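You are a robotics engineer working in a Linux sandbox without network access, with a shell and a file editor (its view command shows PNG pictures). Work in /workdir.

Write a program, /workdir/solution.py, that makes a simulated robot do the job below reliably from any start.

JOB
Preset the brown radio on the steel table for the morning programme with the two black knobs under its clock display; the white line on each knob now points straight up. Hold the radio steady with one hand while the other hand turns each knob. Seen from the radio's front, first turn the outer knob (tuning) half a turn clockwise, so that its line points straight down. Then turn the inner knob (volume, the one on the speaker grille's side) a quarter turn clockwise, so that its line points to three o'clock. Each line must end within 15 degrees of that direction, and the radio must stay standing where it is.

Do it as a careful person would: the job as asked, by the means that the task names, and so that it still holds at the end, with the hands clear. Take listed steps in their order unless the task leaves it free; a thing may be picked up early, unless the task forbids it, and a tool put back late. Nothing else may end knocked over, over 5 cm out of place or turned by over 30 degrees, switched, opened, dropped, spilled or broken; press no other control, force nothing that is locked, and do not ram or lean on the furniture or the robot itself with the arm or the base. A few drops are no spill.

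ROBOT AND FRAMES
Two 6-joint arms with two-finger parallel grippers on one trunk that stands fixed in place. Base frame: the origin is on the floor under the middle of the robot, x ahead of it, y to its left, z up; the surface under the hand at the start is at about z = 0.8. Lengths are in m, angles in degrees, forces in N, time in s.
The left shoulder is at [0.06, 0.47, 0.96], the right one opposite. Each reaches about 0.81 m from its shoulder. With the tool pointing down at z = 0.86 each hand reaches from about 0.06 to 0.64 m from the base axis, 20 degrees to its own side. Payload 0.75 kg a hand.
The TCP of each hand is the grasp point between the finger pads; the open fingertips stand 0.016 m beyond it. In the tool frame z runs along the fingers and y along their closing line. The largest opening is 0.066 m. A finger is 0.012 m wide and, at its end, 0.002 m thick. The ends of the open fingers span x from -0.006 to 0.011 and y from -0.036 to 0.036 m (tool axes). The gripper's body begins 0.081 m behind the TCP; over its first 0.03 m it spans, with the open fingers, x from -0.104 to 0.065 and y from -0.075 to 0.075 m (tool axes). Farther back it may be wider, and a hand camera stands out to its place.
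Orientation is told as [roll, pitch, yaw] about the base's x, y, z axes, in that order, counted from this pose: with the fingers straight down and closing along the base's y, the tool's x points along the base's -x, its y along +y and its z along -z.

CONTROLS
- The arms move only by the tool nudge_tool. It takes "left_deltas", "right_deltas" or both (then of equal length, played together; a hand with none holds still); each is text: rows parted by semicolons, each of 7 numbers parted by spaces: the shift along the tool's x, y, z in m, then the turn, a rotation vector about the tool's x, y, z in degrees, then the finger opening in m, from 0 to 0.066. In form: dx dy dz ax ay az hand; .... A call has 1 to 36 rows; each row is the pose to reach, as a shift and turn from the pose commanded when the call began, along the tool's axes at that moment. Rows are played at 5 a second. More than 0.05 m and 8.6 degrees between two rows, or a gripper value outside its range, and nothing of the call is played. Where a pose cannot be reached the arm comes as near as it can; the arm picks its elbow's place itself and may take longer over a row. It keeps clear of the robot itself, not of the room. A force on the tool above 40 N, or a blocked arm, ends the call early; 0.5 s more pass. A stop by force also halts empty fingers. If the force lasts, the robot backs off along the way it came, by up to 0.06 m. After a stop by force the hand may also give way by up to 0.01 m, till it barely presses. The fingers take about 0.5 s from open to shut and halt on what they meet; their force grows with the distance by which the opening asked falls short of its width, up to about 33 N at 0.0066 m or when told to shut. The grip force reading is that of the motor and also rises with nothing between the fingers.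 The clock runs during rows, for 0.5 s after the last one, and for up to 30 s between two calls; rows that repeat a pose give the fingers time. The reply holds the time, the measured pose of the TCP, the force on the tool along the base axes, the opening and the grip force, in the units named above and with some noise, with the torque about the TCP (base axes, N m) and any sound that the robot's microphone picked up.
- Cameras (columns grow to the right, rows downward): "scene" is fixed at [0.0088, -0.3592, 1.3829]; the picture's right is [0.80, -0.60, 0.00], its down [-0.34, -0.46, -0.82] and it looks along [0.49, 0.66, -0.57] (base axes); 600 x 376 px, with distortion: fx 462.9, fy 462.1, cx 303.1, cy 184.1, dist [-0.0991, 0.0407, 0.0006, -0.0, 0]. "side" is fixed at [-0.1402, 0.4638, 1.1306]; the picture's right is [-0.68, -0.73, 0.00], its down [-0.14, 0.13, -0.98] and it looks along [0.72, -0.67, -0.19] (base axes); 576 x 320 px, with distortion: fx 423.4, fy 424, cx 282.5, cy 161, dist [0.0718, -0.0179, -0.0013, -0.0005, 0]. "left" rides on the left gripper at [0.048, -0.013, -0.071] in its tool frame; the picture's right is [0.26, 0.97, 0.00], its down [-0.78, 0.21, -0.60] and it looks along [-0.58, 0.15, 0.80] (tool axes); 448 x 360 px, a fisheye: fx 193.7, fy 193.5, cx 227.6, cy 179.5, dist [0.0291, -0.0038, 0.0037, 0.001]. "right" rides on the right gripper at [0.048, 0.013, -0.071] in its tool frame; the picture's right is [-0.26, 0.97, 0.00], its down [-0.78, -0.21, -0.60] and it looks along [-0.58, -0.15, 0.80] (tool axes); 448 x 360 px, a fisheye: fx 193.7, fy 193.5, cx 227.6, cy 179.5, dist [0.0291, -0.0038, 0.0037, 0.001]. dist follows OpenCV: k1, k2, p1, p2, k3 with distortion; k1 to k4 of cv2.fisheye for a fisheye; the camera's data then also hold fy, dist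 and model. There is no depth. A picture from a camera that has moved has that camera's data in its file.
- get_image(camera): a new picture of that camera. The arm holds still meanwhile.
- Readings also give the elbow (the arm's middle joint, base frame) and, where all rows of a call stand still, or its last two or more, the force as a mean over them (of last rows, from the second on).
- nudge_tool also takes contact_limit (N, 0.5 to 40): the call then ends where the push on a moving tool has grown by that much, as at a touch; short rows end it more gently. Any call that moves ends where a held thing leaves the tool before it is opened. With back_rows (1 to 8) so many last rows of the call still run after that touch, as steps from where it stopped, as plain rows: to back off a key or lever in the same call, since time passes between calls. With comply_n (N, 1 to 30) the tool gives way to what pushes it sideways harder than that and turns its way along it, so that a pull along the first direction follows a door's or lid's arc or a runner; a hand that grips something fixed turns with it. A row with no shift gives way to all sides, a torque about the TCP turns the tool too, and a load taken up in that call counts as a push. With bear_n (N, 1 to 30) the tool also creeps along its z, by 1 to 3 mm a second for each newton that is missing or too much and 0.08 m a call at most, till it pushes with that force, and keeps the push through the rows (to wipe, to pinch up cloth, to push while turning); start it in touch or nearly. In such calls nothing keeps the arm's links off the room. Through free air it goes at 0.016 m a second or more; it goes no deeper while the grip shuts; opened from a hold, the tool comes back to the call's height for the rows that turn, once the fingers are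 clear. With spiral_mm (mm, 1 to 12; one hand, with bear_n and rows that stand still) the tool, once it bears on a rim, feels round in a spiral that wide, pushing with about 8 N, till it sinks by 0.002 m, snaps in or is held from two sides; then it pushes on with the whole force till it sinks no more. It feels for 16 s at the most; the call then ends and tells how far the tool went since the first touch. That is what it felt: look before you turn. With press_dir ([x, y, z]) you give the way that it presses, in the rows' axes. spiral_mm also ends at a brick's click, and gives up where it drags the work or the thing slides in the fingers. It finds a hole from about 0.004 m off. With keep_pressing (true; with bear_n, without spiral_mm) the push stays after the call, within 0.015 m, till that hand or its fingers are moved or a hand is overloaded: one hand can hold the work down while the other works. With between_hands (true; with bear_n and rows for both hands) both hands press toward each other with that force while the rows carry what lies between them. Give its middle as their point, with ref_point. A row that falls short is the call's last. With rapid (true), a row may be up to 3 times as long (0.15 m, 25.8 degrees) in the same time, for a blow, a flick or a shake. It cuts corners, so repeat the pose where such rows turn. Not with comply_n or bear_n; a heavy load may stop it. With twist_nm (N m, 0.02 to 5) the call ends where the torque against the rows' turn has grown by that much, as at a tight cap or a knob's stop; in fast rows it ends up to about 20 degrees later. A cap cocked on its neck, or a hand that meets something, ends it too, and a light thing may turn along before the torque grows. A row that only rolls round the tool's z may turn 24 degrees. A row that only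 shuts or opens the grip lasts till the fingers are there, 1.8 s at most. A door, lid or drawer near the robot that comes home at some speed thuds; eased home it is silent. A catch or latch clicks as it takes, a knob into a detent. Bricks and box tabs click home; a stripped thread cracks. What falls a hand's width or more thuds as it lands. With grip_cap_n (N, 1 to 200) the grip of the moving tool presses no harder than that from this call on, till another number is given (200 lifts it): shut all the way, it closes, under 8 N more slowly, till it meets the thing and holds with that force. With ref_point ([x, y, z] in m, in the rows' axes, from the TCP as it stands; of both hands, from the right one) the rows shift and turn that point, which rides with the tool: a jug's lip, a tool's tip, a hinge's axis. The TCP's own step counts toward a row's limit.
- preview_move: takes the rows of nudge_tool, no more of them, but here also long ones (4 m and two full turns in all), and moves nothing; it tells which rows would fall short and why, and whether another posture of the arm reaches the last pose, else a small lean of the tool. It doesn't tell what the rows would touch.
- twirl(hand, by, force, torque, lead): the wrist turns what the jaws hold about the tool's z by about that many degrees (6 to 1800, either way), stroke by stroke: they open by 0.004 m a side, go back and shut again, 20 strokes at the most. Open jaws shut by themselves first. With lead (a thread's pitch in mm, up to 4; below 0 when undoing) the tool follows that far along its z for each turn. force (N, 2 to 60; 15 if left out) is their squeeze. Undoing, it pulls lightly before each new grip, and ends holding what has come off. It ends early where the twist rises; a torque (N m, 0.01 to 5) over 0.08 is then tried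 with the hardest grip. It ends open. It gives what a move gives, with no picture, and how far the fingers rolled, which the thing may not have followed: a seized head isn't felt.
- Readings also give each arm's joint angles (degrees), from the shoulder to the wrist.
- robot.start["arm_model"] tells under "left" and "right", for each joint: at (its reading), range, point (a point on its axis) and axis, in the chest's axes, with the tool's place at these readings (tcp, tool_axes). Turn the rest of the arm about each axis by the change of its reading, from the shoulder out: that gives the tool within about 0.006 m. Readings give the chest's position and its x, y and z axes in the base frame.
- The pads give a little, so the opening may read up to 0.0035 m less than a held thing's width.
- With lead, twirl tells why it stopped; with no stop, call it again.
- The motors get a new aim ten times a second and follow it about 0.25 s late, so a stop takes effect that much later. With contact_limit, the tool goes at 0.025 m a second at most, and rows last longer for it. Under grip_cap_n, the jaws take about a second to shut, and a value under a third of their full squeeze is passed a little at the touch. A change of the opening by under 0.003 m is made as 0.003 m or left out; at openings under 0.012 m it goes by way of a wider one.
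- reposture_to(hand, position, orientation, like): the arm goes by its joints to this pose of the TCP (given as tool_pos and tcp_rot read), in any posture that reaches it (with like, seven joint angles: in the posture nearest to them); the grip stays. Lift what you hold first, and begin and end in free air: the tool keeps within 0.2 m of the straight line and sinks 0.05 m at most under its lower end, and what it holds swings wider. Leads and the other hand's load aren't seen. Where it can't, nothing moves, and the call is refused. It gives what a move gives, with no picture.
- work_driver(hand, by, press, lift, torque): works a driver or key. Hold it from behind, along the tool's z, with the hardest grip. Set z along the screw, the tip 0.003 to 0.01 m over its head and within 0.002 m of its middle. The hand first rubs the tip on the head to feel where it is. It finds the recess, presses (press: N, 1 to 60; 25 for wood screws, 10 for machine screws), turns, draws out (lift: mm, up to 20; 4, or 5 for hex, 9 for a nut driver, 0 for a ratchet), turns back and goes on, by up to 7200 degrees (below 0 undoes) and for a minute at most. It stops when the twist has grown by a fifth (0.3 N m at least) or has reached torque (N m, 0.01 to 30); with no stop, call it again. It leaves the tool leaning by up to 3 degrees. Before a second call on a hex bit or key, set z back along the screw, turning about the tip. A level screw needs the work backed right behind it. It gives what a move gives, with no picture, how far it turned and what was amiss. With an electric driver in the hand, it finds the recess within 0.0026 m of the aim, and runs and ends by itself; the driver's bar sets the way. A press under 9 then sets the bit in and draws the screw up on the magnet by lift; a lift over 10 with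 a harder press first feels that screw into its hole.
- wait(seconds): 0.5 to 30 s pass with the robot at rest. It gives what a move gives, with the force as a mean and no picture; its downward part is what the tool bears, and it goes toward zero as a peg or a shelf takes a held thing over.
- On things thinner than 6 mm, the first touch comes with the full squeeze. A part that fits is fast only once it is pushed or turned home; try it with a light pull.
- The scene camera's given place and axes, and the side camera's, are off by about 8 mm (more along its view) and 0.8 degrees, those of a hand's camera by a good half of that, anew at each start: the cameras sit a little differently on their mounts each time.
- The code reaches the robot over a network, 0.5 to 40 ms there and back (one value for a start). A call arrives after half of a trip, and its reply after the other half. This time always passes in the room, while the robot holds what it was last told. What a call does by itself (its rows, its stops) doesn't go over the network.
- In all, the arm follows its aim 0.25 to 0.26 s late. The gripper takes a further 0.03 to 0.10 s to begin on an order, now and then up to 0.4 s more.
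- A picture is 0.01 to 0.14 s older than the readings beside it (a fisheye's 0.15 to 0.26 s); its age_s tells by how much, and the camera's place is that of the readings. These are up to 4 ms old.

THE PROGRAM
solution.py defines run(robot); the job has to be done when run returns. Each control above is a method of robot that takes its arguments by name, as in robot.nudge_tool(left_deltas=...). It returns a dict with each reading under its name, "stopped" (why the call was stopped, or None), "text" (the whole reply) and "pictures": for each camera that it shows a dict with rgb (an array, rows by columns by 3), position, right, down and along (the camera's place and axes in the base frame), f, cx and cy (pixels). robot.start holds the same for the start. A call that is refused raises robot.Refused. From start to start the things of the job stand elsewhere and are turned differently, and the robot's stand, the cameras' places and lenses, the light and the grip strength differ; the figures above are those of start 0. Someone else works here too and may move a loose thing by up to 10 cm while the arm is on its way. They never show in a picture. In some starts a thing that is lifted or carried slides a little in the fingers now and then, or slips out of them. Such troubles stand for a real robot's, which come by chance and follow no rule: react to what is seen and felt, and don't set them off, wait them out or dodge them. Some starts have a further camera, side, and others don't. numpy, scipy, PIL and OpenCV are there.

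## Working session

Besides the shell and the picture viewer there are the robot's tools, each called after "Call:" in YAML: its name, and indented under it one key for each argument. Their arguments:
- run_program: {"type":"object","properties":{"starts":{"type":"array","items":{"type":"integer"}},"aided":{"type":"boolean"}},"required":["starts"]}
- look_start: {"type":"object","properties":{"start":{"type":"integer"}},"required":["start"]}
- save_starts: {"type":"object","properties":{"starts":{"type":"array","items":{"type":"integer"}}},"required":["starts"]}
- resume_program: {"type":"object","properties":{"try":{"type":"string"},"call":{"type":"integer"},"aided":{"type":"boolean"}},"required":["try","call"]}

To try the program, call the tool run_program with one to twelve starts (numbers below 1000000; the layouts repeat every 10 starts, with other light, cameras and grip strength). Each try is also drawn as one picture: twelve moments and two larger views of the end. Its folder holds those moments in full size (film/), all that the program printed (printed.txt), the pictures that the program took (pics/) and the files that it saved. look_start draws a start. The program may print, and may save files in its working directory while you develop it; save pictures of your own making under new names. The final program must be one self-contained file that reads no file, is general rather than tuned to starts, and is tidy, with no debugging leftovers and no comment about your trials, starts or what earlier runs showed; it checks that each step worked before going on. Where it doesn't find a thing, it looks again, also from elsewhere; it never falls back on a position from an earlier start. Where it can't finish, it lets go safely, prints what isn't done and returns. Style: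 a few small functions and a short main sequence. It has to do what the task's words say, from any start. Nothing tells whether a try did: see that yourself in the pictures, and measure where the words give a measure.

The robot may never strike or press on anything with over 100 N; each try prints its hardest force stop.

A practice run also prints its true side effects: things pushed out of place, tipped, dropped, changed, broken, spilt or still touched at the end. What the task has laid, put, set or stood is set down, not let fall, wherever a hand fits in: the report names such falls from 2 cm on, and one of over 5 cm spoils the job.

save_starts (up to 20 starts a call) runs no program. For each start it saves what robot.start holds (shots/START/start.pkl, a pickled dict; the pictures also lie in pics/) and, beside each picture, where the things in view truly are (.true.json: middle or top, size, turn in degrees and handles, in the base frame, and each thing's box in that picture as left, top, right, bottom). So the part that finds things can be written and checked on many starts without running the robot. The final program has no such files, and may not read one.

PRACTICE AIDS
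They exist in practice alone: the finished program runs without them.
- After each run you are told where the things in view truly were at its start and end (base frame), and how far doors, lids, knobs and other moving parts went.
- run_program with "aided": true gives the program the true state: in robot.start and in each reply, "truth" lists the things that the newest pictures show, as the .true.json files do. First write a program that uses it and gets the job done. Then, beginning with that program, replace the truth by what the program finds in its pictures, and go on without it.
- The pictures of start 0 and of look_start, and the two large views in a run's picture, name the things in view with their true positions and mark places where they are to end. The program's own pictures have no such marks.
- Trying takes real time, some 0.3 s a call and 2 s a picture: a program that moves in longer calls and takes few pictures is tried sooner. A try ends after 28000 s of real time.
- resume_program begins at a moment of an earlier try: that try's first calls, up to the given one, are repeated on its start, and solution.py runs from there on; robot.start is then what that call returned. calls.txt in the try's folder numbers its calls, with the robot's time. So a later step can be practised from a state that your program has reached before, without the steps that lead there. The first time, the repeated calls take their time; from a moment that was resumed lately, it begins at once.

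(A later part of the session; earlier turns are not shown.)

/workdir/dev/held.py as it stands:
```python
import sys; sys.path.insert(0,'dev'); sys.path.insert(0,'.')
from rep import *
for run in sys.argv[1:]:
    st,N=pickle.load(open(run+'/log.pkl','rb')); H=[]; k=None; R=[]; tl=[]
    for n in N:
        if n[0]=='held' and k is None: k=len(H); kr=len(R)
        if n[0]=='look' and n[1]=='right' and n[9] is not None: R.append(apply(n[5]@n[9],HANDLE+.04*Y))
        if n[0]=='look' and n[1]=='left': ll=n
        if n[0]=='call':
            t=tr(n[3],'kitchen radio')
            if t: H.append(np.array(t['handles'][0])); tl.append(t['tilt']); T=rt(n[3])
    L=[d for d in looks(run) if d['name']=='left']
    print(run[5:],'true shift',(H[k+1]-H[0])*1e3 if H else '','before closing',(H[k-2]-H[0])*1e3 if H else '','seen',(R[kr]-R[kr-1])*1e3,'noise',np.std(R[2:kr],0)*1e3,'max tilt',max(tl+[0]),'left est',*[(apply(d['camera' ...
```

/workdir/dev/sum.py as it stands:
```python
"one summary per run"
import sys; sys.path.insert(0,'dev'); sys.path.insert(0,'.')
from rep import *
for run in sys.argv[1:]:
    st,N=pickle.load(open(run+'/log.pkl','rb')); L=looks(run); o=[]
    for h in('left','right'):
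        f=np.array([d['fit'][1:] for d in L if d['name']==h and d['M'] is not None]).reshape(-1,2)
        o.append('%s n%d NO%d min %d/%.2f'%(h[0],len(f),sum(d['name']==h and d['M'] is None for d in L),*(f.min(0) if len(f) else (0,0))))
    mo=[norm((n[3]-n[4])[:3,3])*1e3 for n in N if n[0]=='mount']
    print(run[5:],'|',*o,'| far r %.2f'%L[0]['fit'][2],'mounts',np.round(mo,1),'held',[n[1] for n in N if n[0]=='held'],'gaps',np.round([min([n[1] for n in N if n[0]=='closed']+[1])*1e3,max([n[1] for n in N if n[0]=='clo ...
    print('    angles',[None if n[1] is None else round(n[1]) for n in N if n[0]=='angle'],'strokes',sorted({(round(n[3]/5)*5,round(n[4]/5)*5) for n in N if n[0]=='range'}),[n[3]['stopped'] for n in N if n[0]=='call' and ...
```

Call:
run_program:
  starts: [62,63,66]
  aided: true

```text
start 62: the program ran to its end; ended at 150 s after 129 calls; force stops 0; side effects: none; picture: runs/012_start62/film.png
truly, at the start (base frame, m): kitchen radio middle [0.532, -0.023, 0.896], turned -94.0 degrees; kitchen radio tuning knob middle [0.473, -0.118, 0.856], turned to 0.0 degrees (shut 0.0, open 270.0); kitchen radio volume knob middle [0.477, -0.071, 0.856], turned to 0.0 degrees (shut 0.0, open 270.0); dehydrator dial middle [0.605, -0.32, 1.038], turned to -0.0 degrees (shut 0.0, open 100.0); fresh persimmon slice middle [0.435, -0.275, 0.806], turned 90.0 degrees; dehydrator door middle [0.624, -0.182, 0.9], turned to 0.0 degrees (shut 0.0, open 100.0); fresh persimmon slice middle [0.435, -0.2, 0.806], turned 90.0 degrees; radish end middle [0.465, -0.5, 0.81], turned 90.0 degrees; fresh persimmon slice middle [0.435, -0.125, 0.806], turned 90.0 degrees; fresh persimmon slice middle [0.435, -0.05, 0.806], turned 90.0 degrees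; radish end middle [0.465, -0.57, 0.81], turned 130.0 degrees; dried jujube middle [0.475, 0.2, 0.809], turned -140.0 degrees; dried jujube middle [0.479, 0.247, 0.808], turned -155.0 degrees; radish end middle [0.465, -0.64, 0.81], turned 170.0 degrees; dried jujube middle [0.475, 0.3, 0.809], turned 180.0 degrees; kitchen tongs middle [0.4, 0.365, 0.815], turned 94.0 degrees
truly, at the end (base frame, m): kitchen radio middle [0.533, -0.023, 0.896], turned -95.0 degrees; kitchen radio tuning knob middle [0.474, -0.117, 0.856], turned to 180.0 degrees (shut 0.0, open 270.0); kitchen radio volume knob middle [0.478, -0.07, 0.856], turned to 89.8 degrees (shut 0.0, open 270.0); fresh persimmon slice middle [0.435, -0.05, 0.806], turned 90.0 degrees; fresh persimmon slice middle [0.435, -0.125, 0.806], turned 90.0 degrees; fresh persimmon slice middle [0.435, -0.2, 0.806], turned 90.0 degrees; dried jujube middle [0.475, 0.2, 0.809], turned -140.0 degrees; tea brewer start key middle [0.625, 0.202, 0.827], slid to -0.0 (shut 0.0, open 0.003); brewing jug lid middle [0.745, 0.23, 1.005], turned 90.0 degrees; fresh persimmon slice middle [0.435, -0.275, 0.806], turned 90.0 degrees; dried jujube middle [0.479, 0.247, 0.808], turned -155.0 degrees; earthen brewing jug middle [0.745, 0.206, 0.924], turned -90.0 degrees; dried jujube middle [0.475, 0.3, 0.809], turned 180.0 degrees; dehydrator door middle [0.624, -0.182, 0.9], turned to 0.0 degrees (shut 0.0, open 100.0); herbal tea brewer middle [0.739, 0.23, 0.831], turned -90.0 degrees; kitchen tongs middle [0.4, 0.365, 0.815], turned 94.0 degrees
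truly, parts that move: kitchen radio tuning knob turns from 0 (shut) to 270 (open) degrees: 0 at the start, 0 to 180.5 on the way, 180 at the end; kitchen radio volume knob turns from 0 (shut) to 270 (open) degrees: 0 at the start, 0 to 92.9 on the way, 89.8 at the end; dehydrator dial turns from 0 (shut) to 100 (open) degrees: -0 at the start, -0 to -0 on the way, -0 at the end; dehydrator door turns from 0 (shut) to 100 (open) degrees: 0 at the start, 0 to 0 on the way, 0 at the end; tea brewer start key slides from 0 (shut) to 3 (open) mm: -0 at the start, -0 to -0 on the way, -0 at the end
Both knobs are set.

start 63: the program ran to its end; ended at 147 s after 114 calls; force stops 0; side effects: none; picture: runs/012_start63/film.png
truly, at the start (base frame, m): kitchen radio middle [0.569, 0.035, 0.896], turned -91.0 degrees; kitchen radio tuning knob middle [0.515, -0.063, 0.856], turned to 0.0 degrees (shut 0.0, open 270.0); kitchen radio volume knob middle [0.516, -0.016, 0.856], turned to 0.0 degrees (shut 0.0, open 270.0); fresh persimmon slice middle [0.435, 0.05, 0.806], turned 90.0 degrees; fresh persimmon slice middle [0.435, -0.175, 0.806], turned 90.0 degrees; fresh persimmon slice middle [0.435, -0.1, 0.806], turned 90.0 degrees; fresh persimmon slice middle [0.435, -0.025, 0.806], turned 90.0 degrees; dehydrator dial middle [0.605, -0.22, 1.038], turned to -0.0 degrees (shut 0.0, open 100.0); dried jujube middle [0.475, 0.3, 0.809], turned -140.0 degrees; dehydrator door middle [0.624, -0.082, 0.9], turned to 0.0 degrees (shut 0.0, open 100.0); dried jujube middle [0.479, 0.347, 0.808], turned -155.0 degrees; radish end middle [0.465, -0.4, 0.81], turned 90.0 degrees; dried jujube middle [0.475, 0.4, 0.809], turned 180.0 degrees;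 tea brewer start key middle [0.625, 0.302, 0.827], slid to -0.0 (shut 0.0, open 0.003); radish end middle [0.465, -0.47, 0.81], turned 130.0 degrees; kitchen tongs middle [0.4, 0.465, 0.815], turned 94.0 degrees
truly, at the end (base frame, m): kitchen radio middle [0.569, 0.034, 0.896], turned -91.0 degrees; kitchen radio tuning knob middle [0.516, -0.064, 0.856], turned to 180.0 degrees (shut 0.0, open 270.0); kitchen radio volume knob middle [0.517, -0.017, 0.856], turned to 89.6 degrees (shut 0.0, open 270.0); fresh persimmon slice middle [0.435, -0.025, 0.806], turned 90.0 degrees; fresh persimmon slice middle [0.435, -0.1, 0.806], turned 90.0 degrees; fresh persimmon slice middle [0.435, 0.05, 0.806], turned 90.0 degrees; fresh persimmon slice middle [0.435, -0.175, 0.806], turned 90.0 degrees; brewing jug lid middle [0.745, 0.33, 1.005], turned 90.0 degrees; dehydrator door middle [0.624, -0.082, 0.9], turned to 0.0 degrees (shut 0.0, open 100.0); tea brewer start key middle [0.625, 0.302, 0.827], slid to -0.0 (shut 0.0, open 0.003); dried jujube middle [0.475, 0.3, 0.809], turned -140.0 degrees; earthen brewing jug middle [0.745, 0.306, 0.924], turned -90.0 degrees; dried jujube middle [0.479, 0.347, 0.808], turned -155.0 degrees; dehydrator dial middle [0.605, -0.22, 1.038], turned to -0.0 degrees (shut 0.0, open 100.0); herbal tea brewer middle [0.739, 0.33, 0.831], turned -90.0 degrees; dried jujube middle [0.475, 0.4, 0.809], turned 180.0 degrees
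truly, parts that move: kitchen radio tuning knob turns from 0 (shut) to 270 (open) degrees: 0 at the start, 0 to 180 on the way, 180 at the end; kitchen radio volume knob turns from 0 (shut) to 270 (open) degrees: 0 at the start, 0 to 89.6 on the way, 89.6 at the end; dehydrator dial turns from 0 (shut) to 100 (open) degrees: -0 at the start, -0 to -0 on the way, -0 at the end; dehydrator door turns from 0 (shut) to 100 (open) degrees: 0 at the start, 0 to 0 on the way, 0 at the end; tea brewer start key slides from 0 (shut) to 3 (open) mm: -0 at the start, -0 to -0 on the way, -0 at the end
Both knobs are set.

start 66: the program ran to its end; ended at 147 s after 119 calls; force stops 0; side effects: none; picture: runs/012_start66/film.png
truly, at the start (base frame, m): kitchen radio middle [0.486, 0.019, 0.896], turned -91.0 degrees; kitchen radio tuning knob middle [0.432, -0.079, 0.856], turned to 0.0 degrees (shut 0.0, open 270.0); kitchen radio volume knob middle [0.433, -0.032, 0.856], turned to 0.0 degrees (shut 0.0, open 270.0); fresh persimmon slice middle [0.385, -0.2, 0.806], turned 90.0 degrees; fresh persimmon slice middle [0.385, -0.125, 0.806], turned 90.0 degrees; fresh persimmon slice middle [0.385, -0.275, 0.806], turned 90.0 degrees; dehydrator door middle [0.574, -0.182, 0.9], turned to 0.0 degrees (shut 0.0, open 100.0); fresh persimmon slice middle [0.385, -0.05, 0.806], turned 90.0 degrees; dried jujube middle [0.425, 0.2, 0.809], turned -140.0 degrees; dehydrator dial middle [0.555, -0.32, 1.038], turned to -0.0 degrees (shut 0.0, open 100.0); dried jujube middle [0.429, 0.247, 0.808], turned -155.0 degrees; dried jujube middle [0.425, 0.3, 0.809], turned 180.0 degrees; tea brewer start key middle [0.575, 0.202, 0.827], slid to -0.0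 (shut 0.0, open 0.003); kitchen tongs middle [0.35, 0.365, 0.815], turned 94.0 degrees; radish end middle [0.415, -0.5, 0.81], turned 90.0 degrees; brewing jug lid middle [0.695, 0.23, 1.005], turned 90.0 degrees
truly, at the end (base frame, m): kitchen radio middle [0.486, 0.018, 0.896], turned -92.0 degrees; kitchen radio tuning knob middle [0.432, -0.079, 0.856], turned to 180.0 degrees (shut 0.0, open 270.0); kitchen radio volume knob middle [0.433, -0.032, 0.856], turned to 90.0 degrees (shut 0.0, open 270.0); fresh persimmon slice middle [0.385, -0.05, 0.806], turned 90.0 degrees; fresh persimmon slice middle [0.385, -0.125, 0.806], turned 90.0 degrees; fresh persimmon slice middle [0.385, -0.2, 0.806], turned 90.0 degrees; dried jujube middle [0.425, 0.2, 0.809], turned -140.0 degrees; brewing jug lid middle [0.695, 0.23, 1.005], turned 90.0 degrees; dried jujube middle [0.429, 0.247, 0.808], turned -155.0 degrees; earthen brewing jug middle [0.695, 0.206, 0.924], turned -90.0 degrees; dried jujube middle [0.425, 0.3, 0.809], turned 180.0 degrees; fresh persimmon slice middle [0.385, -0.275, 0.806], turned 90.0 degrees; herbal tea brewer middle [0.689, 0.23, 0.831], turned -90.0 degrees; dehydrator door middle [0.574, -0.182, 0.9], turned to 0.0 degrees (shut 0.0, open 100.0); kitchen tongs middle [0.35, 0.365, 0.815], turned 94.0 degrees; dehydrator dial middle [0.555, -0.32, 1.038], turned to -0.0 degrees (shut 0.0, open 100.0)
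truly, parts that move: kitchen radio tuning knob turns from 0 (shut) to 270 (open) degrees: 0 at the start, 0 to 180.5 on the way, 180 at the end; kitchen radio volume knob turns from 0 (shut) to 270 (open) degrees: 0 at the start, 0 to 91.5 on the way, 90 at the end; dehydrator door turns from 0 (shut) to 100 (open) degrees: 0 at the start, 0 to 0 on the way, 0 at the end; dehydrator dial turns from 0 (shut) to 100 (open) degrees: -0 at the start, -0 to -0 on the way, -0 at the end; tea brewer start key slides from 0 (shut) to 3 (open) mm: -0 at the start, -0 to -0 on the way, -0 at the end
Both knobs are set.
```

```bash
cd /workdir && python3 dev/sum.py runs/012_* | grep -v angles | cut -c1-170; python3 dev/held.py runs/012_* | cut -c1-120; sed -n '1,45p' core.py; sed -n '/^# -* arms/,$p' core.py
```

```text
012_start62 | l n5 NO0 min 20/0.62 r n45 NO0 min 54/0.45 | far r 0.85 mounts [0.1 0.2] held [0.0116] gaps [26.5 26.9] drift 5
012_start63 | l n5 NO0 min 21/0.59 r n36 NO0 min 53/0.40 | far r 0.67 mounts [0.3 0.2] held [0.0115] gaps [26.6 26.9] drift 2
012_start66 | l n6 NO0 min 21/0.61 r n39 NO0 min 60/0.49 | far r 0.79 mounts [0.2 0.3] held [0.0115] gaps [26.7 26.9] drift 3
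012_start62 true shift [0.0 0.0 0.0] before closing [0.0 0.0 0.0] seen [0.2 0.2 0.0] noise [0.2 0.0 0.1] max tilt 0 left
012_start63 true shift [0.0 0.0 0.0] before closing [0.0 0.0 0.0] seen [ 0.5 -0.2  0.1] noise [0.4 0.1 0.2] max tilt 0 l
012_start66 true shift [0.0 0.0 0.0] before closing [0.0 0.0 0.0] seen [-0.5 -0.0  0.1] noise [0.2 0.0 0.1] max tilt 0 l
"""Presets the radio: the left hand holds its handle while the right hand turns the knobs.

Poses are 4 x 4 matrices. The radio's frame has its origin on the table under the radio's middle,
x from its front to its back, y toward the grille's end and z up. The readings of an arm are off
by more than a knob's size, so each arm keeps its own pose of the radio, seen by its own camera.
"""
import itertools

import cv2
import numpy as np
from numpy.linalg import inv, norm
from scipy.ndimage import map_coordinates
from scipy.optimize import least_squares
from scipy.spatial.transform import Rotation

X, Y, Z = np.eye(3)
TABLE = 0.8

# The radio's shape, in its own frame.
TUNING = np.array([-0.0587, -0.0988, 0.056])    # middles of the knobs' faces
VOLUME = np.array([-0.0587, -0.052, 0.056])
KNOB_RADIUS, KNOB_FOOT_RADIUS, KNOB_LENGTH, KNOB_CAP = 0.013, 0.0135, 0.0124, 0.003
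PANEL_X = -0.044
DISPLAY = (-0.1088, -0.0423, 0.099, 0.1305)     # y from, y to, z from, z to
GRILLE = (-0.0191, 0.112, 0.028, 0.1367)
BODY_MIDDLE, BODY_HALF, BODY_ROUNDING = 0.082 * Z, np.array([0.0414, 0.1278, 0.0682]), 0.0106
HANDLE, HANDLE_RADIUS = 0.184 * Z, 0.007

# A finger's outline as its hand's camera sees it: tool frame, y counted outward from the pad.
FINGER = np.array([[-0.0224, 0.0056, -0.04], [-0.0017, 0, 0.016], [0.0084, 0, 0.0164], [0.0138, 0.0158, -0.015]])
WIDE, HANDLE_OPENING, KNOB_OPENING = 0.066, 0.042, 0.036
CLEAR = 0.022                                   # drawn back so far, the fingertips pass a knob's face
JOINT_MARGIN = np.array([6, 6, -1, 20, 6, 6, 7])
STICTION = np.array([0.13, 1.1, 0, 0.45, 0.17, 0.2, 0.25])  # degrees by which each joint trails its aim
SAG = np.array([0, -0.5, 0, 0, 0, -0.15, 0])                # degrees to aim beside a joint's goal, for the weight

# How far from a guess the radio is sought (m, degrees), and what share of its edges must be found.
NEAR, NEARBY = (0.008, 0.7, 0.35), (0.018, 1.5, 0.25)
AROUND, FAR = (0.025, 3, 0.42), (0.05, 6, 0.42)


class Unfinished(Exception):
    """A step did not work."""


# ---------------------------------------------------------------- arms

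class Arm:
    """One arm: its readings, its moves and what its camera has seen of the radio."""

    def __init__(self, robot, name):
        self.robot, self.name = robot, name
        self.model = robot.start["arm_model"][name]
        self.chest = pose(robot.start["chest position"], np.transpose(robot.start["chest axes"]))
        self.joints = self.reading(robot.start, "joint angles")
        self.read(robot.start)
        self.opening, self.aim, self.sag = WIDE, self.joints, SAG
        self.pic = robot.start["pictures"][name]
        self.nominal_mount = inv(self.tool) @ camera_pose(self.pic)
        self.mount = find_mount(self.pic, self.nominal_mount, self.gap)
        self.radio = self.radio_in_view = None

    def reading(self, reply, key):
        return np.array(reply[f"{self.name}_{key}"])

    def read(self, reply):
        axes = Rotation.from_euler("xyz", self.reading(reply, "tcp_rot"), degrees=True).as_matrix()
        self.tool = pose(self.reading(reply, "tool_pos"), axes) @ DOWN
        self.joints = self.solve(self.tool, self.reading(reply, "joint angles"))
        self.gap = float(self.reading(reply, "finger_gap"))

    def forward(self, joints):
        """The tool's pose at these joint angles, and how it moves for a degree of each joint."""
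        link, axes, points = self.chest, [], []
        for angle, at, axis, point in zip(joints, *(np.array(self.model[key]) for key in ("at", "axis", "point"))):
            axes.append(link[:3, :3] @ axis)
            points.append(apply(link, point))
            link = link @ turn(unit(axis), angle - at, point)
        tool = link @ pose(self.model["tcp"], Rotation.from_matrix(np.transpose(self.model["tool_axes"])).as_matrix())
        return tool, np.vstack([np.radians(np.cross(axes, tool[:3, 3] - points).T), np.transpose(axes)])

    def solve(self, goal, joints):
        """The joint angles, near those given, that put the tool at the goal; NaN if there are none."""
        for _ in range(30):
            tool, jacobian = self.forward(joints)
            miss = np.r_[goal[:3, 3] - tool[:3, 3], to_vector(goal @ inv(tool))[3:]]
            if norm(miss[:3]) < 1e-5 and norm(miss[3:]) < 1e-3:
                return joints
            step = np.linalg.pinv(jacobian) @ miss
            joints = joints + step / max(1, abs(step).max() / 15)
        return np.full(7, np.nan)

    def reaches(self, goal):
        """Whether the goal can be reached in the present posture, with room to spare in every joint."""
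        joints = self.solve(goal, self.joints)
        low, high = np.transpose(self.model["range"])
        return bool(np.all((joints >= low + JOINT_MARGIN) & (joints <= high - JOINT_MARGIN)))

    def play(self, rows, **options):
        text = ";".join(" ".join(f"{value:.5f}" for value in (*row, self.opening)) for row in rows)
        reply = self.robot.nudge_tool(**{f"{self.name}_deltas": text}, **options)
        self.read(reply)
        if reply["stopped"]:
            self.aim = self.joints
            raise Unfinished(f"the {self.name} arm was stopped: {reply['stopped']}")

    def follow(self, path):
        """Moves the tool through the poses, aiming each joint ahead by as much as its friction holds it back.

        Gives the angles by which the joints fall short in the end.
        """
        origin, posture, rows = self.forward(self.aim)[0], self.joints, []
        slack = np.clip(self.aim - self.sag - posture, -STICTION, STICTION)
        for goal in path:
            before, posture = posture, self.solve(goal, posture)
            if np.isnan(posture).any():
                raise Unfinished(f"the {self.name} arm cannot reach far enough")
            slack = np.clip(slack + 12 * (posture - before), -STICTION, STICTION)
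            rows.append(to_vector(inv(origin) @ self.forward(posture + slack + self.sag)[0]))
        self.aim = posture + slack + self.sag
        self.play(rows + rows[-1:])
        note('move', self.name, path[-1], self.tool, posture, self.sag, self.joints)
        return posture - self.joints

    def move(self, *goals):
        """Moves through free air in straight lines, and learns from the miss how the arm sags."""
        path = [step for a, b in zip((self.tool, *goals), goals) for step in between(a, b)]
        for first in range(0, len(path), 35):
            short = self.follow(path[first:first + 35])
        self.sag = self.sag + 0.3 * np.clip(short, -1, 1)

    def set_fingers(self, opening, **options):
        self.opening = opening
        self.play(np.zeros((4, 6)), **options)

    def take_picture(self):
        self.pic = self.robot.get_image(camera=self.name)["pictures"][self.name]

    def look(self, guesses, scope):
        """Looks for the radio near the guesses and notes its pose; tells whether it was found."""
        self.take_picture()
        camera = camera_pose(self.pic) @ inv(self.nominal_mount) @ self.mount
        self.radio_in_view = find_radio(self.pic, self.mount, self.gap, [inv(camera) @ g for g in guesses], *scope)
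        note('look', self.name, self.pic, self.mount, self.gap, camera, guesses[0], *scope[:2], self.radio_in_view, self.tool)
        if self.radio_in_view is not None:
            self.radio = camera @ self.radio_in_view
        return self.radio_in_view is not None

    def track(self):
        """Renews the radio's pose from close by."""
        if not (self.look([self.radio], NEAR) or self.look([self.radio], NEARBY)):
            raise Unfinished(f"the {self.name} camera lost the radio")

    def home_in(self, spot, tolerance, looking=True):
        """Brings the tool to a pose in the radio's frame, correcting till it is there."""
        for leniency in np.linspace(1, 2, 6):
            self.move(self.radio @ spot)
            if looking:
                self.track()
            if norm((self.radio @ spot - self.tool)[:3, 3]) < tolerance * leniency:
                return
        raise Unfinished(f"the {self.name} hand did not get to its place")


# ---------------------------------------------------------------- the job

SETTINGS = {"tuning": (TUNING, 180), "volume": (VOLUME, 90)}    # in this order; degrees clockwise
FACING = turn(Y, -53) @ DOWN    # fingers slanting down and forward, the camera looking level
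BEFORE_KNOBS = pose((TUNING + VOLUME) / 2 + [-0.085, 0.003, 0.05]) @ FACING


def handle_grip(slant):
    """The tool's pose with the fingers across the handle, slanting along it by so many degrees."""
    across = turn(Z, -90) @ DOWN @ pose(-0.004 * Z)
    return pose(HANDLE + [-0.003, 0.04, 0]) @ turn(Y, -25) @ turn(X, -slant) @ across


def knob_grip(knob, roll, back=0.0):
    """The tool's pose with the fingertips on a knob's flanks, rolled about its axis and drawn back along it."""
    return pose(knob + (0.003 - back) * X) @ turn(X, roll) @ FACING @ pose([-0.0015, 0, -0.0115])


def calibrate(arm, side):
    """Finds the camera's place on the hand from views on different grounds, till two of them agree."""
    arm.opening, mounts = WIDE, [arm.mount]
    for pitch in (-85, -20, -65, 0):
        arm.move(pose([0.30, 0.19 * side, 1.12]) @ turn(Z, -20 * side) @ turn(Y, pitch) @ DOWN)
        arm.take_picture()
        arm.mount = find_mount(arm.pic, arm.nominal_mount, arm.gap)
        note('mount', arm.name, arm.pic, arm.mount, mounts[0])
        if any(norm((arm.mount - other)[:3, 3]) < 0.0015 for other in mounts):
            return
        mounts.append(arm.mount)
    raise Unfinished(f"the {arm.name} camera does not see its fingers clearly")


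def survey(arm):
    """Finds the radio anywhere on the table, from one viewpoint after another."""
    guesses = [pose([x, y, TABLE]) @ turn(Z, yaw)
               for x in np.arange(0.41, 0.7, 0.09) for y in np.arange(-0.15, 0.25, 0.09) for yaw in (-14, 0, 14)]
    for place, yaw in (([0.25, -0.10, 0.98], 0), ([0.24, -0.05, 1.02], 15), ([0.22, -0.17, 1.04], 0)):
        arm.move(pose(place) @ turn(Z, yaw) @ FACING)
        if arm.look(guesses, FAR) and arm.look([arm.radio], AROUND):
            return
    raise Unfinished("the radio was not found")


def sight_radio(arm, rough):
    """Finds the radio from in front of its handle, given the rough pose that the other arm has seen."""
    guesses = [pose([0, dy, dz]) @ rough for dy in (-0.02, 0.02) for dz in (-0.02, 0.02)]
    for offset in ([-0.14, 0.05, 0.05], [-0.17, 0.08, 0.03]):
        arm.move(rough @ pose(offset) @ handle_grip(25))
        if arm.look(guesses, AROUND):
            return
    raise Unfinished(f"the {arm.name} camera does not see the radio")


def check_unmoved(arm):
    before = arm.radio
    if not arm.look([before], AROUND) or norm(apply(arm.radio - before, HANDLE)) > 0.012:
        raise Unfinished("the radio is no longer where it was seen")


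def check_hold(arm):
    arm.read(arm.robot.wait(seconds=0.5))
    if not 0.006 < arm.gap < 0.016:
        raise Unfinished("the handle is not between the fingers")


def hold_radio(arm, watcher):
    """Takes the handle, coming from the front, while the other hand's camera watches that the radio stays put."""
    sight_radio(arm, watcher.radio)
    grip = next((grip for grip in map(handle_grip, (25, 35, 45)) if arm.reaches(arm.radio @ grip)), None)
    if grip is None:
        raise Unfinished("the handle is out of reach")
    arm.opening = HANDLE_OPENING
    for offset in ([-0.13, 0.04, 0.02], [-0.08, 0.03, 0.035], [-0.035, 0.015, 0.035]):
        check_unmoved(watcher)
        arm.home_in(pose(offset) @ grip, 0.005)
    for back in (0.03, 0):
        check_unmoved(watcher)
        arm.home_in(grip @ pose(-back * Z), 0.002, looking=False)
    arm.set_fingers(0)
    note('held', arm.gap)
    check_hold(arm)
    check_unmoved(watcher)


def plan_stroke(arm, knob, rest):
    """The first and last roll of the next stroke: within the arm's reach, and leaning away from the other knob."""
    rolls = [roll for roll in range(-35, 56, 5) if arm.reaches(arm.radio @ knob_grip(knob, roll))]
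    if len(rolls) < 3:
        raise Unfinished("a knob is out of reach")
    low, high = rolls[0], min(rolls[-1], max(40, rolls[0] + 20))
    half = rest / np.ceil(abs(rest) / min(high - low, 50)) / 2
    middle = np.clip(8 if knob is TUNING else -8, low + abs(half), high - abs(half))
    note('range', low, high, middle - half, middle + half)
    return middle - half, middle + half


def stroke(arm, knob, first, last):
    """Grips a knob at the first roll, turns it to the last one, lets go and draws back.

    The arm's error changes as it rolls, so the knob is sighted at both rolls and the difference is followed.
    """
    arm.home_in(knob_grip(knob, last, CLEAR), 0.005)
    knob_at_last = apply(arm.radio, knob)
    arm.home_in(knob_grip(knob, first, CLEAR), 0.003)
    drift = knob_at_last - apply(arm.radio, knob)
    arm.home_in(knob_grip(knob, first), 0.002)
    arm.set_fingers(0, grip_cap_n=20)
    note('closed', arm.gap, drift)
    if not 0.02 < arm.gap < 0.03:
        raise Unfinished("the knob is not between the fingers")
    shares = np.linspace(0, 1, int(abs(last - first) / 3.5) + 2)[1:]
    axis, middle = arm.radio[:3, 0], apply(arm.radio, knob)
    arm.follow([pose(drift * share) @ turn(axis, (last - first) * share, middle) @ arm.tool for share in shares])
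    arm.radio = pose(drift) @ arm.radio
    arm.set_fingers(KNOB_OPENING)
    arm.home_in(knob_grip(knob, last, CLEAR), 0.005)


def left_to_turn(arm, knob, target):
    """The degrees by which a knob's line falls short of its target; if it isn't seen, looks from farther back."""
    for back in (0.04, 0.06, 0.08, None):
        angle = line_angle(arm.pic, arm.radio_in_view, knob)
        note('angle', angle)
        if angle is not None:
            return target - angle
        if back:
            arm.home_in(knob_grip(knob, 10, back), 0.01)
    raise Unfinished("a knob's line cannot be seen")


def turn_knob(arm, holder, knob, target):
    """Turns a knob, stroke by stroke, till its line is seen to point the right way."""
    arm.opening = KNOB_OPENING
    arm.home_in(knob_grip(knob, 10, 0.04), 0.006)
    for _ in range(20):
        rest = left_to_turn(arm, knob, target)
        if abs(rest) < 6:
            return
        check_hold(holder)
        stroke(arm, knob, *plan_stroke(arm, knob, rest))
    raise Unfinished("a knob does not follow the fingers")


def let_go(arm, opening):
    """Opens the fingers and draws the hand back."""
    try:
        arm.set_fingers(max(arm.opening, opening))
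        arm.move(arm.tool @ pose(-0.09 * Z))
    except (Unfinished, arm.robot.Refused) as trouble:
        print(f"The {arm.name} hand may not be clear: {trouble}.")


def run(robot):
    left, right = Arm(robot, "left"), Arm(robot, "right")
    undone = list(SETTINGS)
    for _ in range(5):
        try:
            calibrate(left, 1)
            calibrate(right, -1)
            survey(right)
            hold_radio(left, right)
            right.home_in(BEFORE_KNOBS, 0.02)
            while undone:
                turn_knob(right, left, *SETTINGS[undone[0]])
                undone.pop(0)
            right.home_in(BEFORE_KNOBS, 0.02)
            undone = [name for name in SETTINGS if abs(left_to_turn(right, *SETTINGS[name])) > 10]
        except (Unfinished, robot.Refused) as trouble:
            print(f"Letting go: {trouble}.")
        let_go(right, KNOB_OPENING)
        let_go(left, HANDLE_OPENING)
        if not undone:
            print("Both knobs are set.")
            return
    print(f"Not done: the {' knob and the '.join(undone)} knob.")
```

```bash
cd /workdir && wc -l core.py && cat core.py | sed -n 1,330p
```

```text
587 core.py
"""Presets the radio: the left hand holds its handle while the right hand turns the knobs.

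Poses are 4 x 4 matrices. The radio's frame has its origin on the table under the radio's middle,
x from its front to its back, y toward the grille's end and z up. The readings of an arm are off
by more than a knob's size, so each arm keeps its own pose of the radio, seen by its own camera.
"""
import itertools

import cv2
import numpy as np
from numpy.linalg import inv, norm
from scipy.ndimage import map_coordinates
from scipy.optimize import least_squares
from scipy.spatial.transform import Rotation

X, Y, Z = np.eye(3)
TABLE = 0.8

# The radio's shape, in its own frame.
TUNING = np.array([-0.0587, -0.0988, 0.056])    # middles of the knobs' faces
VOLUME = np.array([-0.0587, -0.052, 0.056])
KNOB_RADIUS, KNOB_FOOT_RADIUS, KNOB_LENGTH, KNOB_CAP = 0.013, 0.0135, 0.0124, 0.003
PANEL_X = -0.044
DISPLAY = (-0.1088, -0.0423, 0.099, 0.1305)     # y from, y to, z from, z to
GRILLE = (-0.0191, 0.112, 0.028, 0.1367)
BODY_MIDDLE, BODY_HALF, BODY_ROUNDING = 0.082 * Z, np.array([0.0414, 0.1278, 0.0682]), 0.0106
HANDLE, HANDLE_RADIUS = 0.184 * Z, 0.007

# A finger's outline as its hand's camera sees it: tool frame, y counted outward from the pad.
FINGER = np.array([[-0.0224, 0.0056, -0.04], [-0.0017, 0, 0.016], [0.0084, 0, 0.0164], [0.0138, 0.0158, -0.015]])
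WIDE, HANDLE_OPENING, KNOB_OPENING = 0.066, 0.042, 0.036
CLEAR = 0.022                                   # drawn back so far, the fingertips pass a knob's face
JOINT_MARGIN = np.array([6, 6, -1, 20, 6, 6, 7])
STICTION = np.array([0.13, 1.1, 0, 0.45, 0.17, 0.2, 0.25])  # degrees by which each joint trails its aim
SAG = np.array([0, -0.5, 0, 0, 0, -0.15, 0])                # degrees to aim beside a joint's goal, for the weight

# How far from a guess the radio is sought (m, degrees), and what share of its edges must be found.
NEAR, NEARBY = (0.008, 0.7, 0.35), (0.018, 1.5, 0.25)
AROUND, FAR = (0.025, 3, 0.42), (0.05, 6, 0.42)


class Unfinished(Exception):
    """A step did not work."""


# ---------------------------------------------------------------- geometry

def pose(position=(0, 0, 0), axes=np.eye(3)):
    matrix = np.eye(4)
    matrix[:3, :3], matrix[:3, 3] = axes, position
    return matrix


def from_vector(v):
    """The pose for a shift and a rotation vector in degrees."""
    return pose(v[:3], Rotation.from_rotvec(v[3:], degrees=True).as_matrix())


def to_vector(matrix):
    return np.r_[matrix[:3, 3], Rotation.from_matrix(matrix[:3, :3]).as_rotvec(degrees=True)]


def turn(axis, degrees, through=np.zeros(3)):
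    return pose(through) @ from_vector(np.r_[0, 0, 0, axis * degrees]) @ pose(-through)


def apply(matrix, points):
    return points @ matrix[:3, :3].T + matrix[:3, 3]


def unit(v):
    return v / (norm(v, axis=-1, keepdims=True) + 1e-12)


def dot(a, b):
    return np.sum(a * b, axis=-1)


def spread(a, b, count):
    """Points at even steps between a and b."""
    return np.linspace(a, b, 2 * count + 1)[1::2]


def between(a, b):
    """The poses of a straight move from a to b, in short steps that ease into the end."""
    move = to_vector(inv(a) @ b)
    count = int(max(norm(move[:3]) / 0.018, norm(move[3:]) / 5)) + 1
    return [a @ from_vector(move * i / count) for i in (*range(1, count), count - 0.3, count)]


DOWN = turn(Y, 180)


# ---------------------------------------------------------------- edge models
# A model is a function of the eye's place. It gives a row for each edge point in sight:
# its place, the edge's direction, the way to the lighter or browner side, and a weight.

def edge(points, along, toward, weight):
    return np.column_stack(np.broadcast_arrays(*points.T, *along.T, *toward.T, weight))


def finger_corners(gap, side):
    return (FINGER + Y * gap / 2) * [1, side, 1]


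def finger_edges(gap):
    rows = []
    for side in (1, -1):
        corners = finger_corners(gap, side)
        for a, b, count in zip(corners, corners[1:], (16, 7, 14)):
            rows.append(edge(spread(a, b, count)[1:-1], b - a, (a + b) / 2 - corners.mean(0), 1))
    return np.vstack(rows)


def flank(axis_points, along, radius, side, eye):
    """The normals of a cylinder where the eye's rays graze it on the given side."""
    sight = eye - axis_points
    sight -= np.outer(sight @ along, along)
    sine = np.minimum(radius / norm(sight, axis=1, keepdims=True), 1)
    across = np.cross(along, unit(sight))
    return unit(sight) * sine + across * np.sign(across @ side)[:, None] * np.sqrt(1 - sine ** 2)


def front_edges(eye):
    """The rims of the display, the grille and the knobs."""
    facing = lambda points: unit(points - eye)[:, 0]
    for y0, y1, z0, z1 in (DISPLAY, GRILLE):
        corners = np.array([[PANEL_X, y, z] for y, z in ((y0, z0), (y1, z0), (y1, z1), (y0, z1))])
        for a, b in zip(corners, np.roll(corners, -1, 0)):
            points = spread(a, b, int(min(norm(b - a) / 0.0033, 22)))[1:-1]
            yield edge(points, b - a, np.cross(b - a, X), facing(points) > (0.03 if a[2] == b[2] == GRILLE[3] else 0.25))
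    spokes = np.array([turn(X, angle)[:3, 2] for angle in range(0, 360, 10)])
    for knob in (TUNING, VOLUME):
        face, foot = knob + KNOB_RADIUS * spokes, knob + KNOB_LENGTH * X + KNOB_FOOT_RADIUS * spokes
        wall_in_sight = dot(spokes - 0.04 * X, eye - face) > 0
        rim = np.where(wall_in_sight[:, None], foot, face)
        yield edge(rim, np.cross(X, spokes), spokes, 0.6 * (facing(face) > 0.6))


def body_edges(eye):
    """The outline of the rounded case."""
    half = BODY_HALF - BODY_ROUNDING
    for along, u, v, count in ((X, Y, Z, 8), (Y, Z, X, 24), (Z, X, Y, 14)):
        for a, b in itertools.product((u, -u), (v, -v)):
            middle, reach = BODY_MIDDLE + half * (a + b), 0.8 * half * along
            axis = spread(middle - reach, middle + reach, count)
            normals = flank(axis, along, BODY_ROUNDING, a + b, eye)
            seen = (normals @ a > 0) & (normals @ b > 0) & ((axis[:, 2] > 0.13) | (unit(axis - eye)[:, 0] > 0.25))
            in_shade, under_aerial = (a + b)[2] < 0, a[2] > 0 and b[0] > 0
            yield edge(axis + BODY_ROUNDING * normals, along, -normals, 0.4 * seen * (not (in_shade or under_aerial)))


def handle_edges(eye):
    """The handle's front flank, where the case's top lies behind it."""
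    axis = spread(HANDLE - 0.065 * Y, HANDLE + 0.065 * Y, 24)
    normals = flank(axis, Y, HANDLE_RADIUS, -X, eye)
    points = axis + HANDLE_RADIUS * normals
    drop = points[:, 2:] - BODY_MIDDLE[2] - BODY_HALF[2]
    behind = points + (points - eye) * drop / np.maximum(eye[2] - points[:, 2:], 1e-6)
    yield edge(points, Y, normals, 0.6 * ((abs(behind[:, 0]) < 0.025) & (abs(behind[:, 1]) < 0.12)))


def radio_edges(eye):
    rows = np.vstack([*front_edges(eye), *body_edges(eye), *handle_edges(eye)])
    return rows[rows[:, 9] > 0]


# ---------------------------------------------------------------- pictures

def camera_pose(pic):
    axes = Rotation.from_matrix(np.column_stack([pic["right"], pic["down"], pic["along"]]))
    return pose(pic["position"], axes.as_matrix())


def to_pixels(pic, points):
    """Projects points of the camera's frame through its fisheye lens."""
    off_axis = np.hypot(points[..., 0], points[..., 1]) + 1e-12
    angle = np.arctan2(off_axis, points[..., 2])
    scale = angle * np.polyval([*pic["dist"][::-1], 1], angle ** 2) / off_axis
    return points[..., :2] * scale[..., None] * [pic["f"], pic["fy"]] + [pic["cx"], pic["cy"]]


def sample(image, pixels):
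    return map_coordinates(image, [pixels[..., 1], pixels[..., 0]], order=1, cval=np.nan)


def lens_mask(pic):
    """1 in the usable part of the picture, NaN elsewhere."""
    rows, columns = np.indices(pic["rgb"].shape[:2])
    return np.where(np.hypot(columns - pic["cx"], rows - pic["cy"]) < 1.1 * pic["f"], 1, np.nan).astype(np.float32)


def room_mask(pic, mount, gap):
    """As lens_mask, but without the hand's own fingers."""
    mask = np.zeros(pic["rgb"].shape[:2], np.uint8)
    for side in (1, -1):
        a, b, c, d = finger_corners(gap, side)
        corners = [2 * a - b, b, c, 4 * d - 3 * c, [0, 0.2 * side, -0.1]]
        rim = np.vstack([spread(p, q, 30) for p, q in zip(corners, corners[1:] + corners[:1])])
        cv2.fillPoly(mask, [np.round(to_pixels(pic, apply(inv(mount), rim))).astype(np.int32)], 1)
    return np.where(cv2.dilate(mask, np.ones((5, 5))), np.nan, lens_mask(pic))


def outline(pic, model, place):
    """The model's points at this place in the camera's frame, with their pixels, normals and weights."""
    rows = model(inv(place)[:3, 3])
    points = rows[:, :3]
    pixels = to_pixels(pic, apply(place, points))
    along, toward = (to_pixels(pic, apply(place, points + 1e-4 * unit(rows[:, i:i + 3]))) - pixels for i in (3, 6))
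    return points, pixels, unit(toward - unit(along) * dot(toward, unit(along))[:, None]), rows[:, 9]


def search(pic, image, model, place, reach, step):
    """Shifts the model over a grid to where its edges meet the most contrast; gives that and the place."""
    points, _, normals, _ = outline(pic, model, place)
    shifts = np.array(list(itertools.product(*(np.arange(-(r // s), r // s + 1) * s for r, s in zip(reach, step)))))
    pixels = to_pixels(pic, apply(place, points + shifts[:, None]))
    contrast = np.nansum(sample(image, pixels + 3 * normals) - sample(image, pixels - 3 * normals), axis=1)
    return contrast.max(), place @ pose(shifts[contrast.argmax()])


def find_steps(image, pixels, normals, window):
    """The steepest rise of the image near each pixel along its normal: its place and its height."""
    offsets = np.arange(-window - 1, window + 1.1, 0.5)
    line = pixels[:, None] + offsets[:, None] * normals[:, None]
    profile = np.mean([sample(image, line + k * normals[:, None, ::-1] * [1, -1]) for k in (-1, 0, 1)], axis=0)
    rise, offsets = np.nan_to_num(profile[:, 4:] - profile[:, :-4]), offsets[2:-2]
    best = np.argmax((rise * np.exp(-0.5 * (offsets / window) ** 2))[:, 1:-1], axis=1) + 1
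    before, peak, after = (rise[np.arange(len(best)), best + k] for k in (-1, 0, 1))
    fraction = np.clip(0.5 * (before - after) / np.minimum(before - 2 * peak + after, -1e-6), -1, 1)
    return pixels + (offsets[best] + 0.5 * fraction)[:, None] * normals, peak


def fit(pic, image, model, place, expected, pivot, doubt, windows):
    """Fits the model to the image's edges, kept near the expected place within doubt (about the pivot).

    Gives the place, the number of edge points that match and their share of those in sight.
    """
    for window in windows:
        points, pixels, normals, weights = outline(pic, model, place)
        found, height = find_steps(image, pixels, normals, window)
        weights = weights * np.clip(height / 12, 0, 1) * (height > 4)
        moved = lambda v: expected @ pivot @ from_vector(v * doubt) @ inv(pivot)
        misses = lambda v: dot(to_pixels(pic, apply(moved(v), points)) - found, normals)

        def residuals(v):
            miss = misses(v) * weights / window
            return np.r_[miss / 0.3 / (1 + (miss / 0.4) ** 2) ** 0.35, v]

        best = least_squares(residuals, to_vector(inv(expected @ pivot) @ place @ pivot) / doubt, method="lm").x
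        place = moved(best)
    matches = np.sum(np.exp(-(misses(best) / 0.6) ** 2) * (weights > 0))
    return place, matches, matches / max(np.isfinite(sample(image, pixels)).sum(), 1)


def find_mount(pic, nominal, gap):
    """The camera's true place on the hand, from the fingers' outline on a lighter ground."""
    gray = cv2.GaussianBlur(pic["rgb"].mean(axis=2, dtype=np.float32), (0, 0), 0.6) * lens_mask(pic)
    model, fits = (lambda eye: finger_edges(gap)), []
    for levels in ([0.3, 0.6], [0.6, 1.0], [0.8, 1.1]):
        ground = np.clip(gray, *np.multiply(levels, np.nanpercentile(gray, 90)))
        _, place = search(pic, ground, model, inv(nominal), [0.015] * 3, [0.002] * 3)
        for image, windows in ((ground, (5, 3)), (gray, (2, 2))):
            place, _, share = fit(pic, image, model, place, inv(nominal), nominal, np.repeat([0.004, 0.4], 3), windows)
        fits.append((share, inv(place)))
    return max(fits, key=lambda found: found[0])[1]


def find_radio(pic, mount, gap, guesses, reach, doubt, least_share):
    """The radio's place in the camera's frame, within reach of one of the guesses; None if it isn't there."""
    red, green, blue = cv2.split(cv2.GaussianBlur(pic["rgb"].astype(np.float32), (0, 0), 0.7))
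    redness = (red - (green + blue) / 2) * room_mask(pic, mount, gap)
    brown = np.clip(4 * redness / (red + 14), 0, 1) * (green < 1.6 * blue + 2) * np.clip((red - 31) / 20, 0, 1)
    tries = [(*search(pic, brown, radio_edges, guess, [reach] * 3, [reach / 5.5] * 3), guess) for guess in guesses]
    tries.sort(key=lambda found: -found[0])
    pivot, doubts = pose([-0.03, -0.04, 0.11]), np.repeat([reach / 3, doubt], 3)
    fits = [fit(pic, redness, radio_edges, place, guess, pivot, doubts, (8, 5, 3, 2, 2)) for _, place, guess in tries[:4]]
    place, matches, share = max(fits, key=lambda found: found[1])
    note('fit', place, matches, share)
    return place if matches > 20 and share > least_share else None


def line_angle(pic, place, knob):
    """Where a knob's white line points, in degrees clockwise from straight up; None if it isn't seen."""
    angles = np.arange(-45, 315)
    spokes = np.column_stack([0 * angles, -np.sin(np.radians(angles)), np.cos(np.radians(angles))])
    points = knob - KNOB_CAP * X + KNOB_RADIUS * np.linspace(0.4, 0.8, 9)[:, None, None] * spokes
    light = sample(pic["rgb"].min(axis=2).astype(np.float32), to_pixels(pic, apply(place, points))).mean(axis=0)
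    ridge = np.nan_to_num(light - np.maximum(np.roll(light, 25), np.roll(light, -25)))
    crest = np.maximum(ridge - ridge.max() / 2, 0)
    return np.average(angles, weights=crest) if ridge.max() > 20 and np.ptp(angles[crest > 0]) < 45 else None


# ---------------------------------------------------------------- arms

class Arm:
    """One arm: its readings, its moves and what its camera has seen of the radio."""

    def __init__(self, robot, name):
        self.robot, self.name = robot, name
        self.model = robot.start["arm_model"][name]
        self.chest = pose(robot.start["chest position"], np.transpose(robot.start["chest axes"]))
        self.joints = self.reading(robot.start, "joint angles")
        self.read(robot.start)
        self.opening, self.aim, self.sag = WIDE, self.joints, SAG
        self.pic = robot.start["pictures"][name]
        self.nominal_mount = inv(self.tool) @ camera_pose(self.pic)
        self.mount = find_mount(self.pic, self.nominal_mount, self.gap)
        self.radio = self.radio_in_view = None

    def reading(self, reply, key):
        return np.array(reply[f"{self.name}_{key}"])

    def read(self, reply):
        axes = Rotation.from_euler("xyz", self.reading(reply, "tcp_rot"), degrees=True).as_matrix()
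        self.tool = pose(self.reading(reply, "tool_pos"), axes) @ DOWN
        self.joints = self.solve(self.tool, self.reading(reply, "joint angles"))
        self.gap = float(self.reading(reply, "finger_gap"))

    def forward(self, joints):
        """The tool's pose at these joint angles, and how it moves for a degree of each joint."""
        link, axes, points = self.chest, [], []
        for angle, at, axis, point in zip(joints, *(np.array(self.model[key]) for key in ("at", "axis", "point"))):
            axes.append(link[:3, :3] @ axis)
            points.append(apply(link, point))
            link = link @ turn(unit(axis), angle - at, point)
        tool = link @ pose(self.model["tcp"], Rotation.from_matrix(np.transpose(self.model["tool_axes"])).as_matrix())
        return tool, np.vstack([np.radians(np.cross(axes, tool[:3, 3] - points).T), np.transpose(axes)])

    def solve(self, goal, joints):
```

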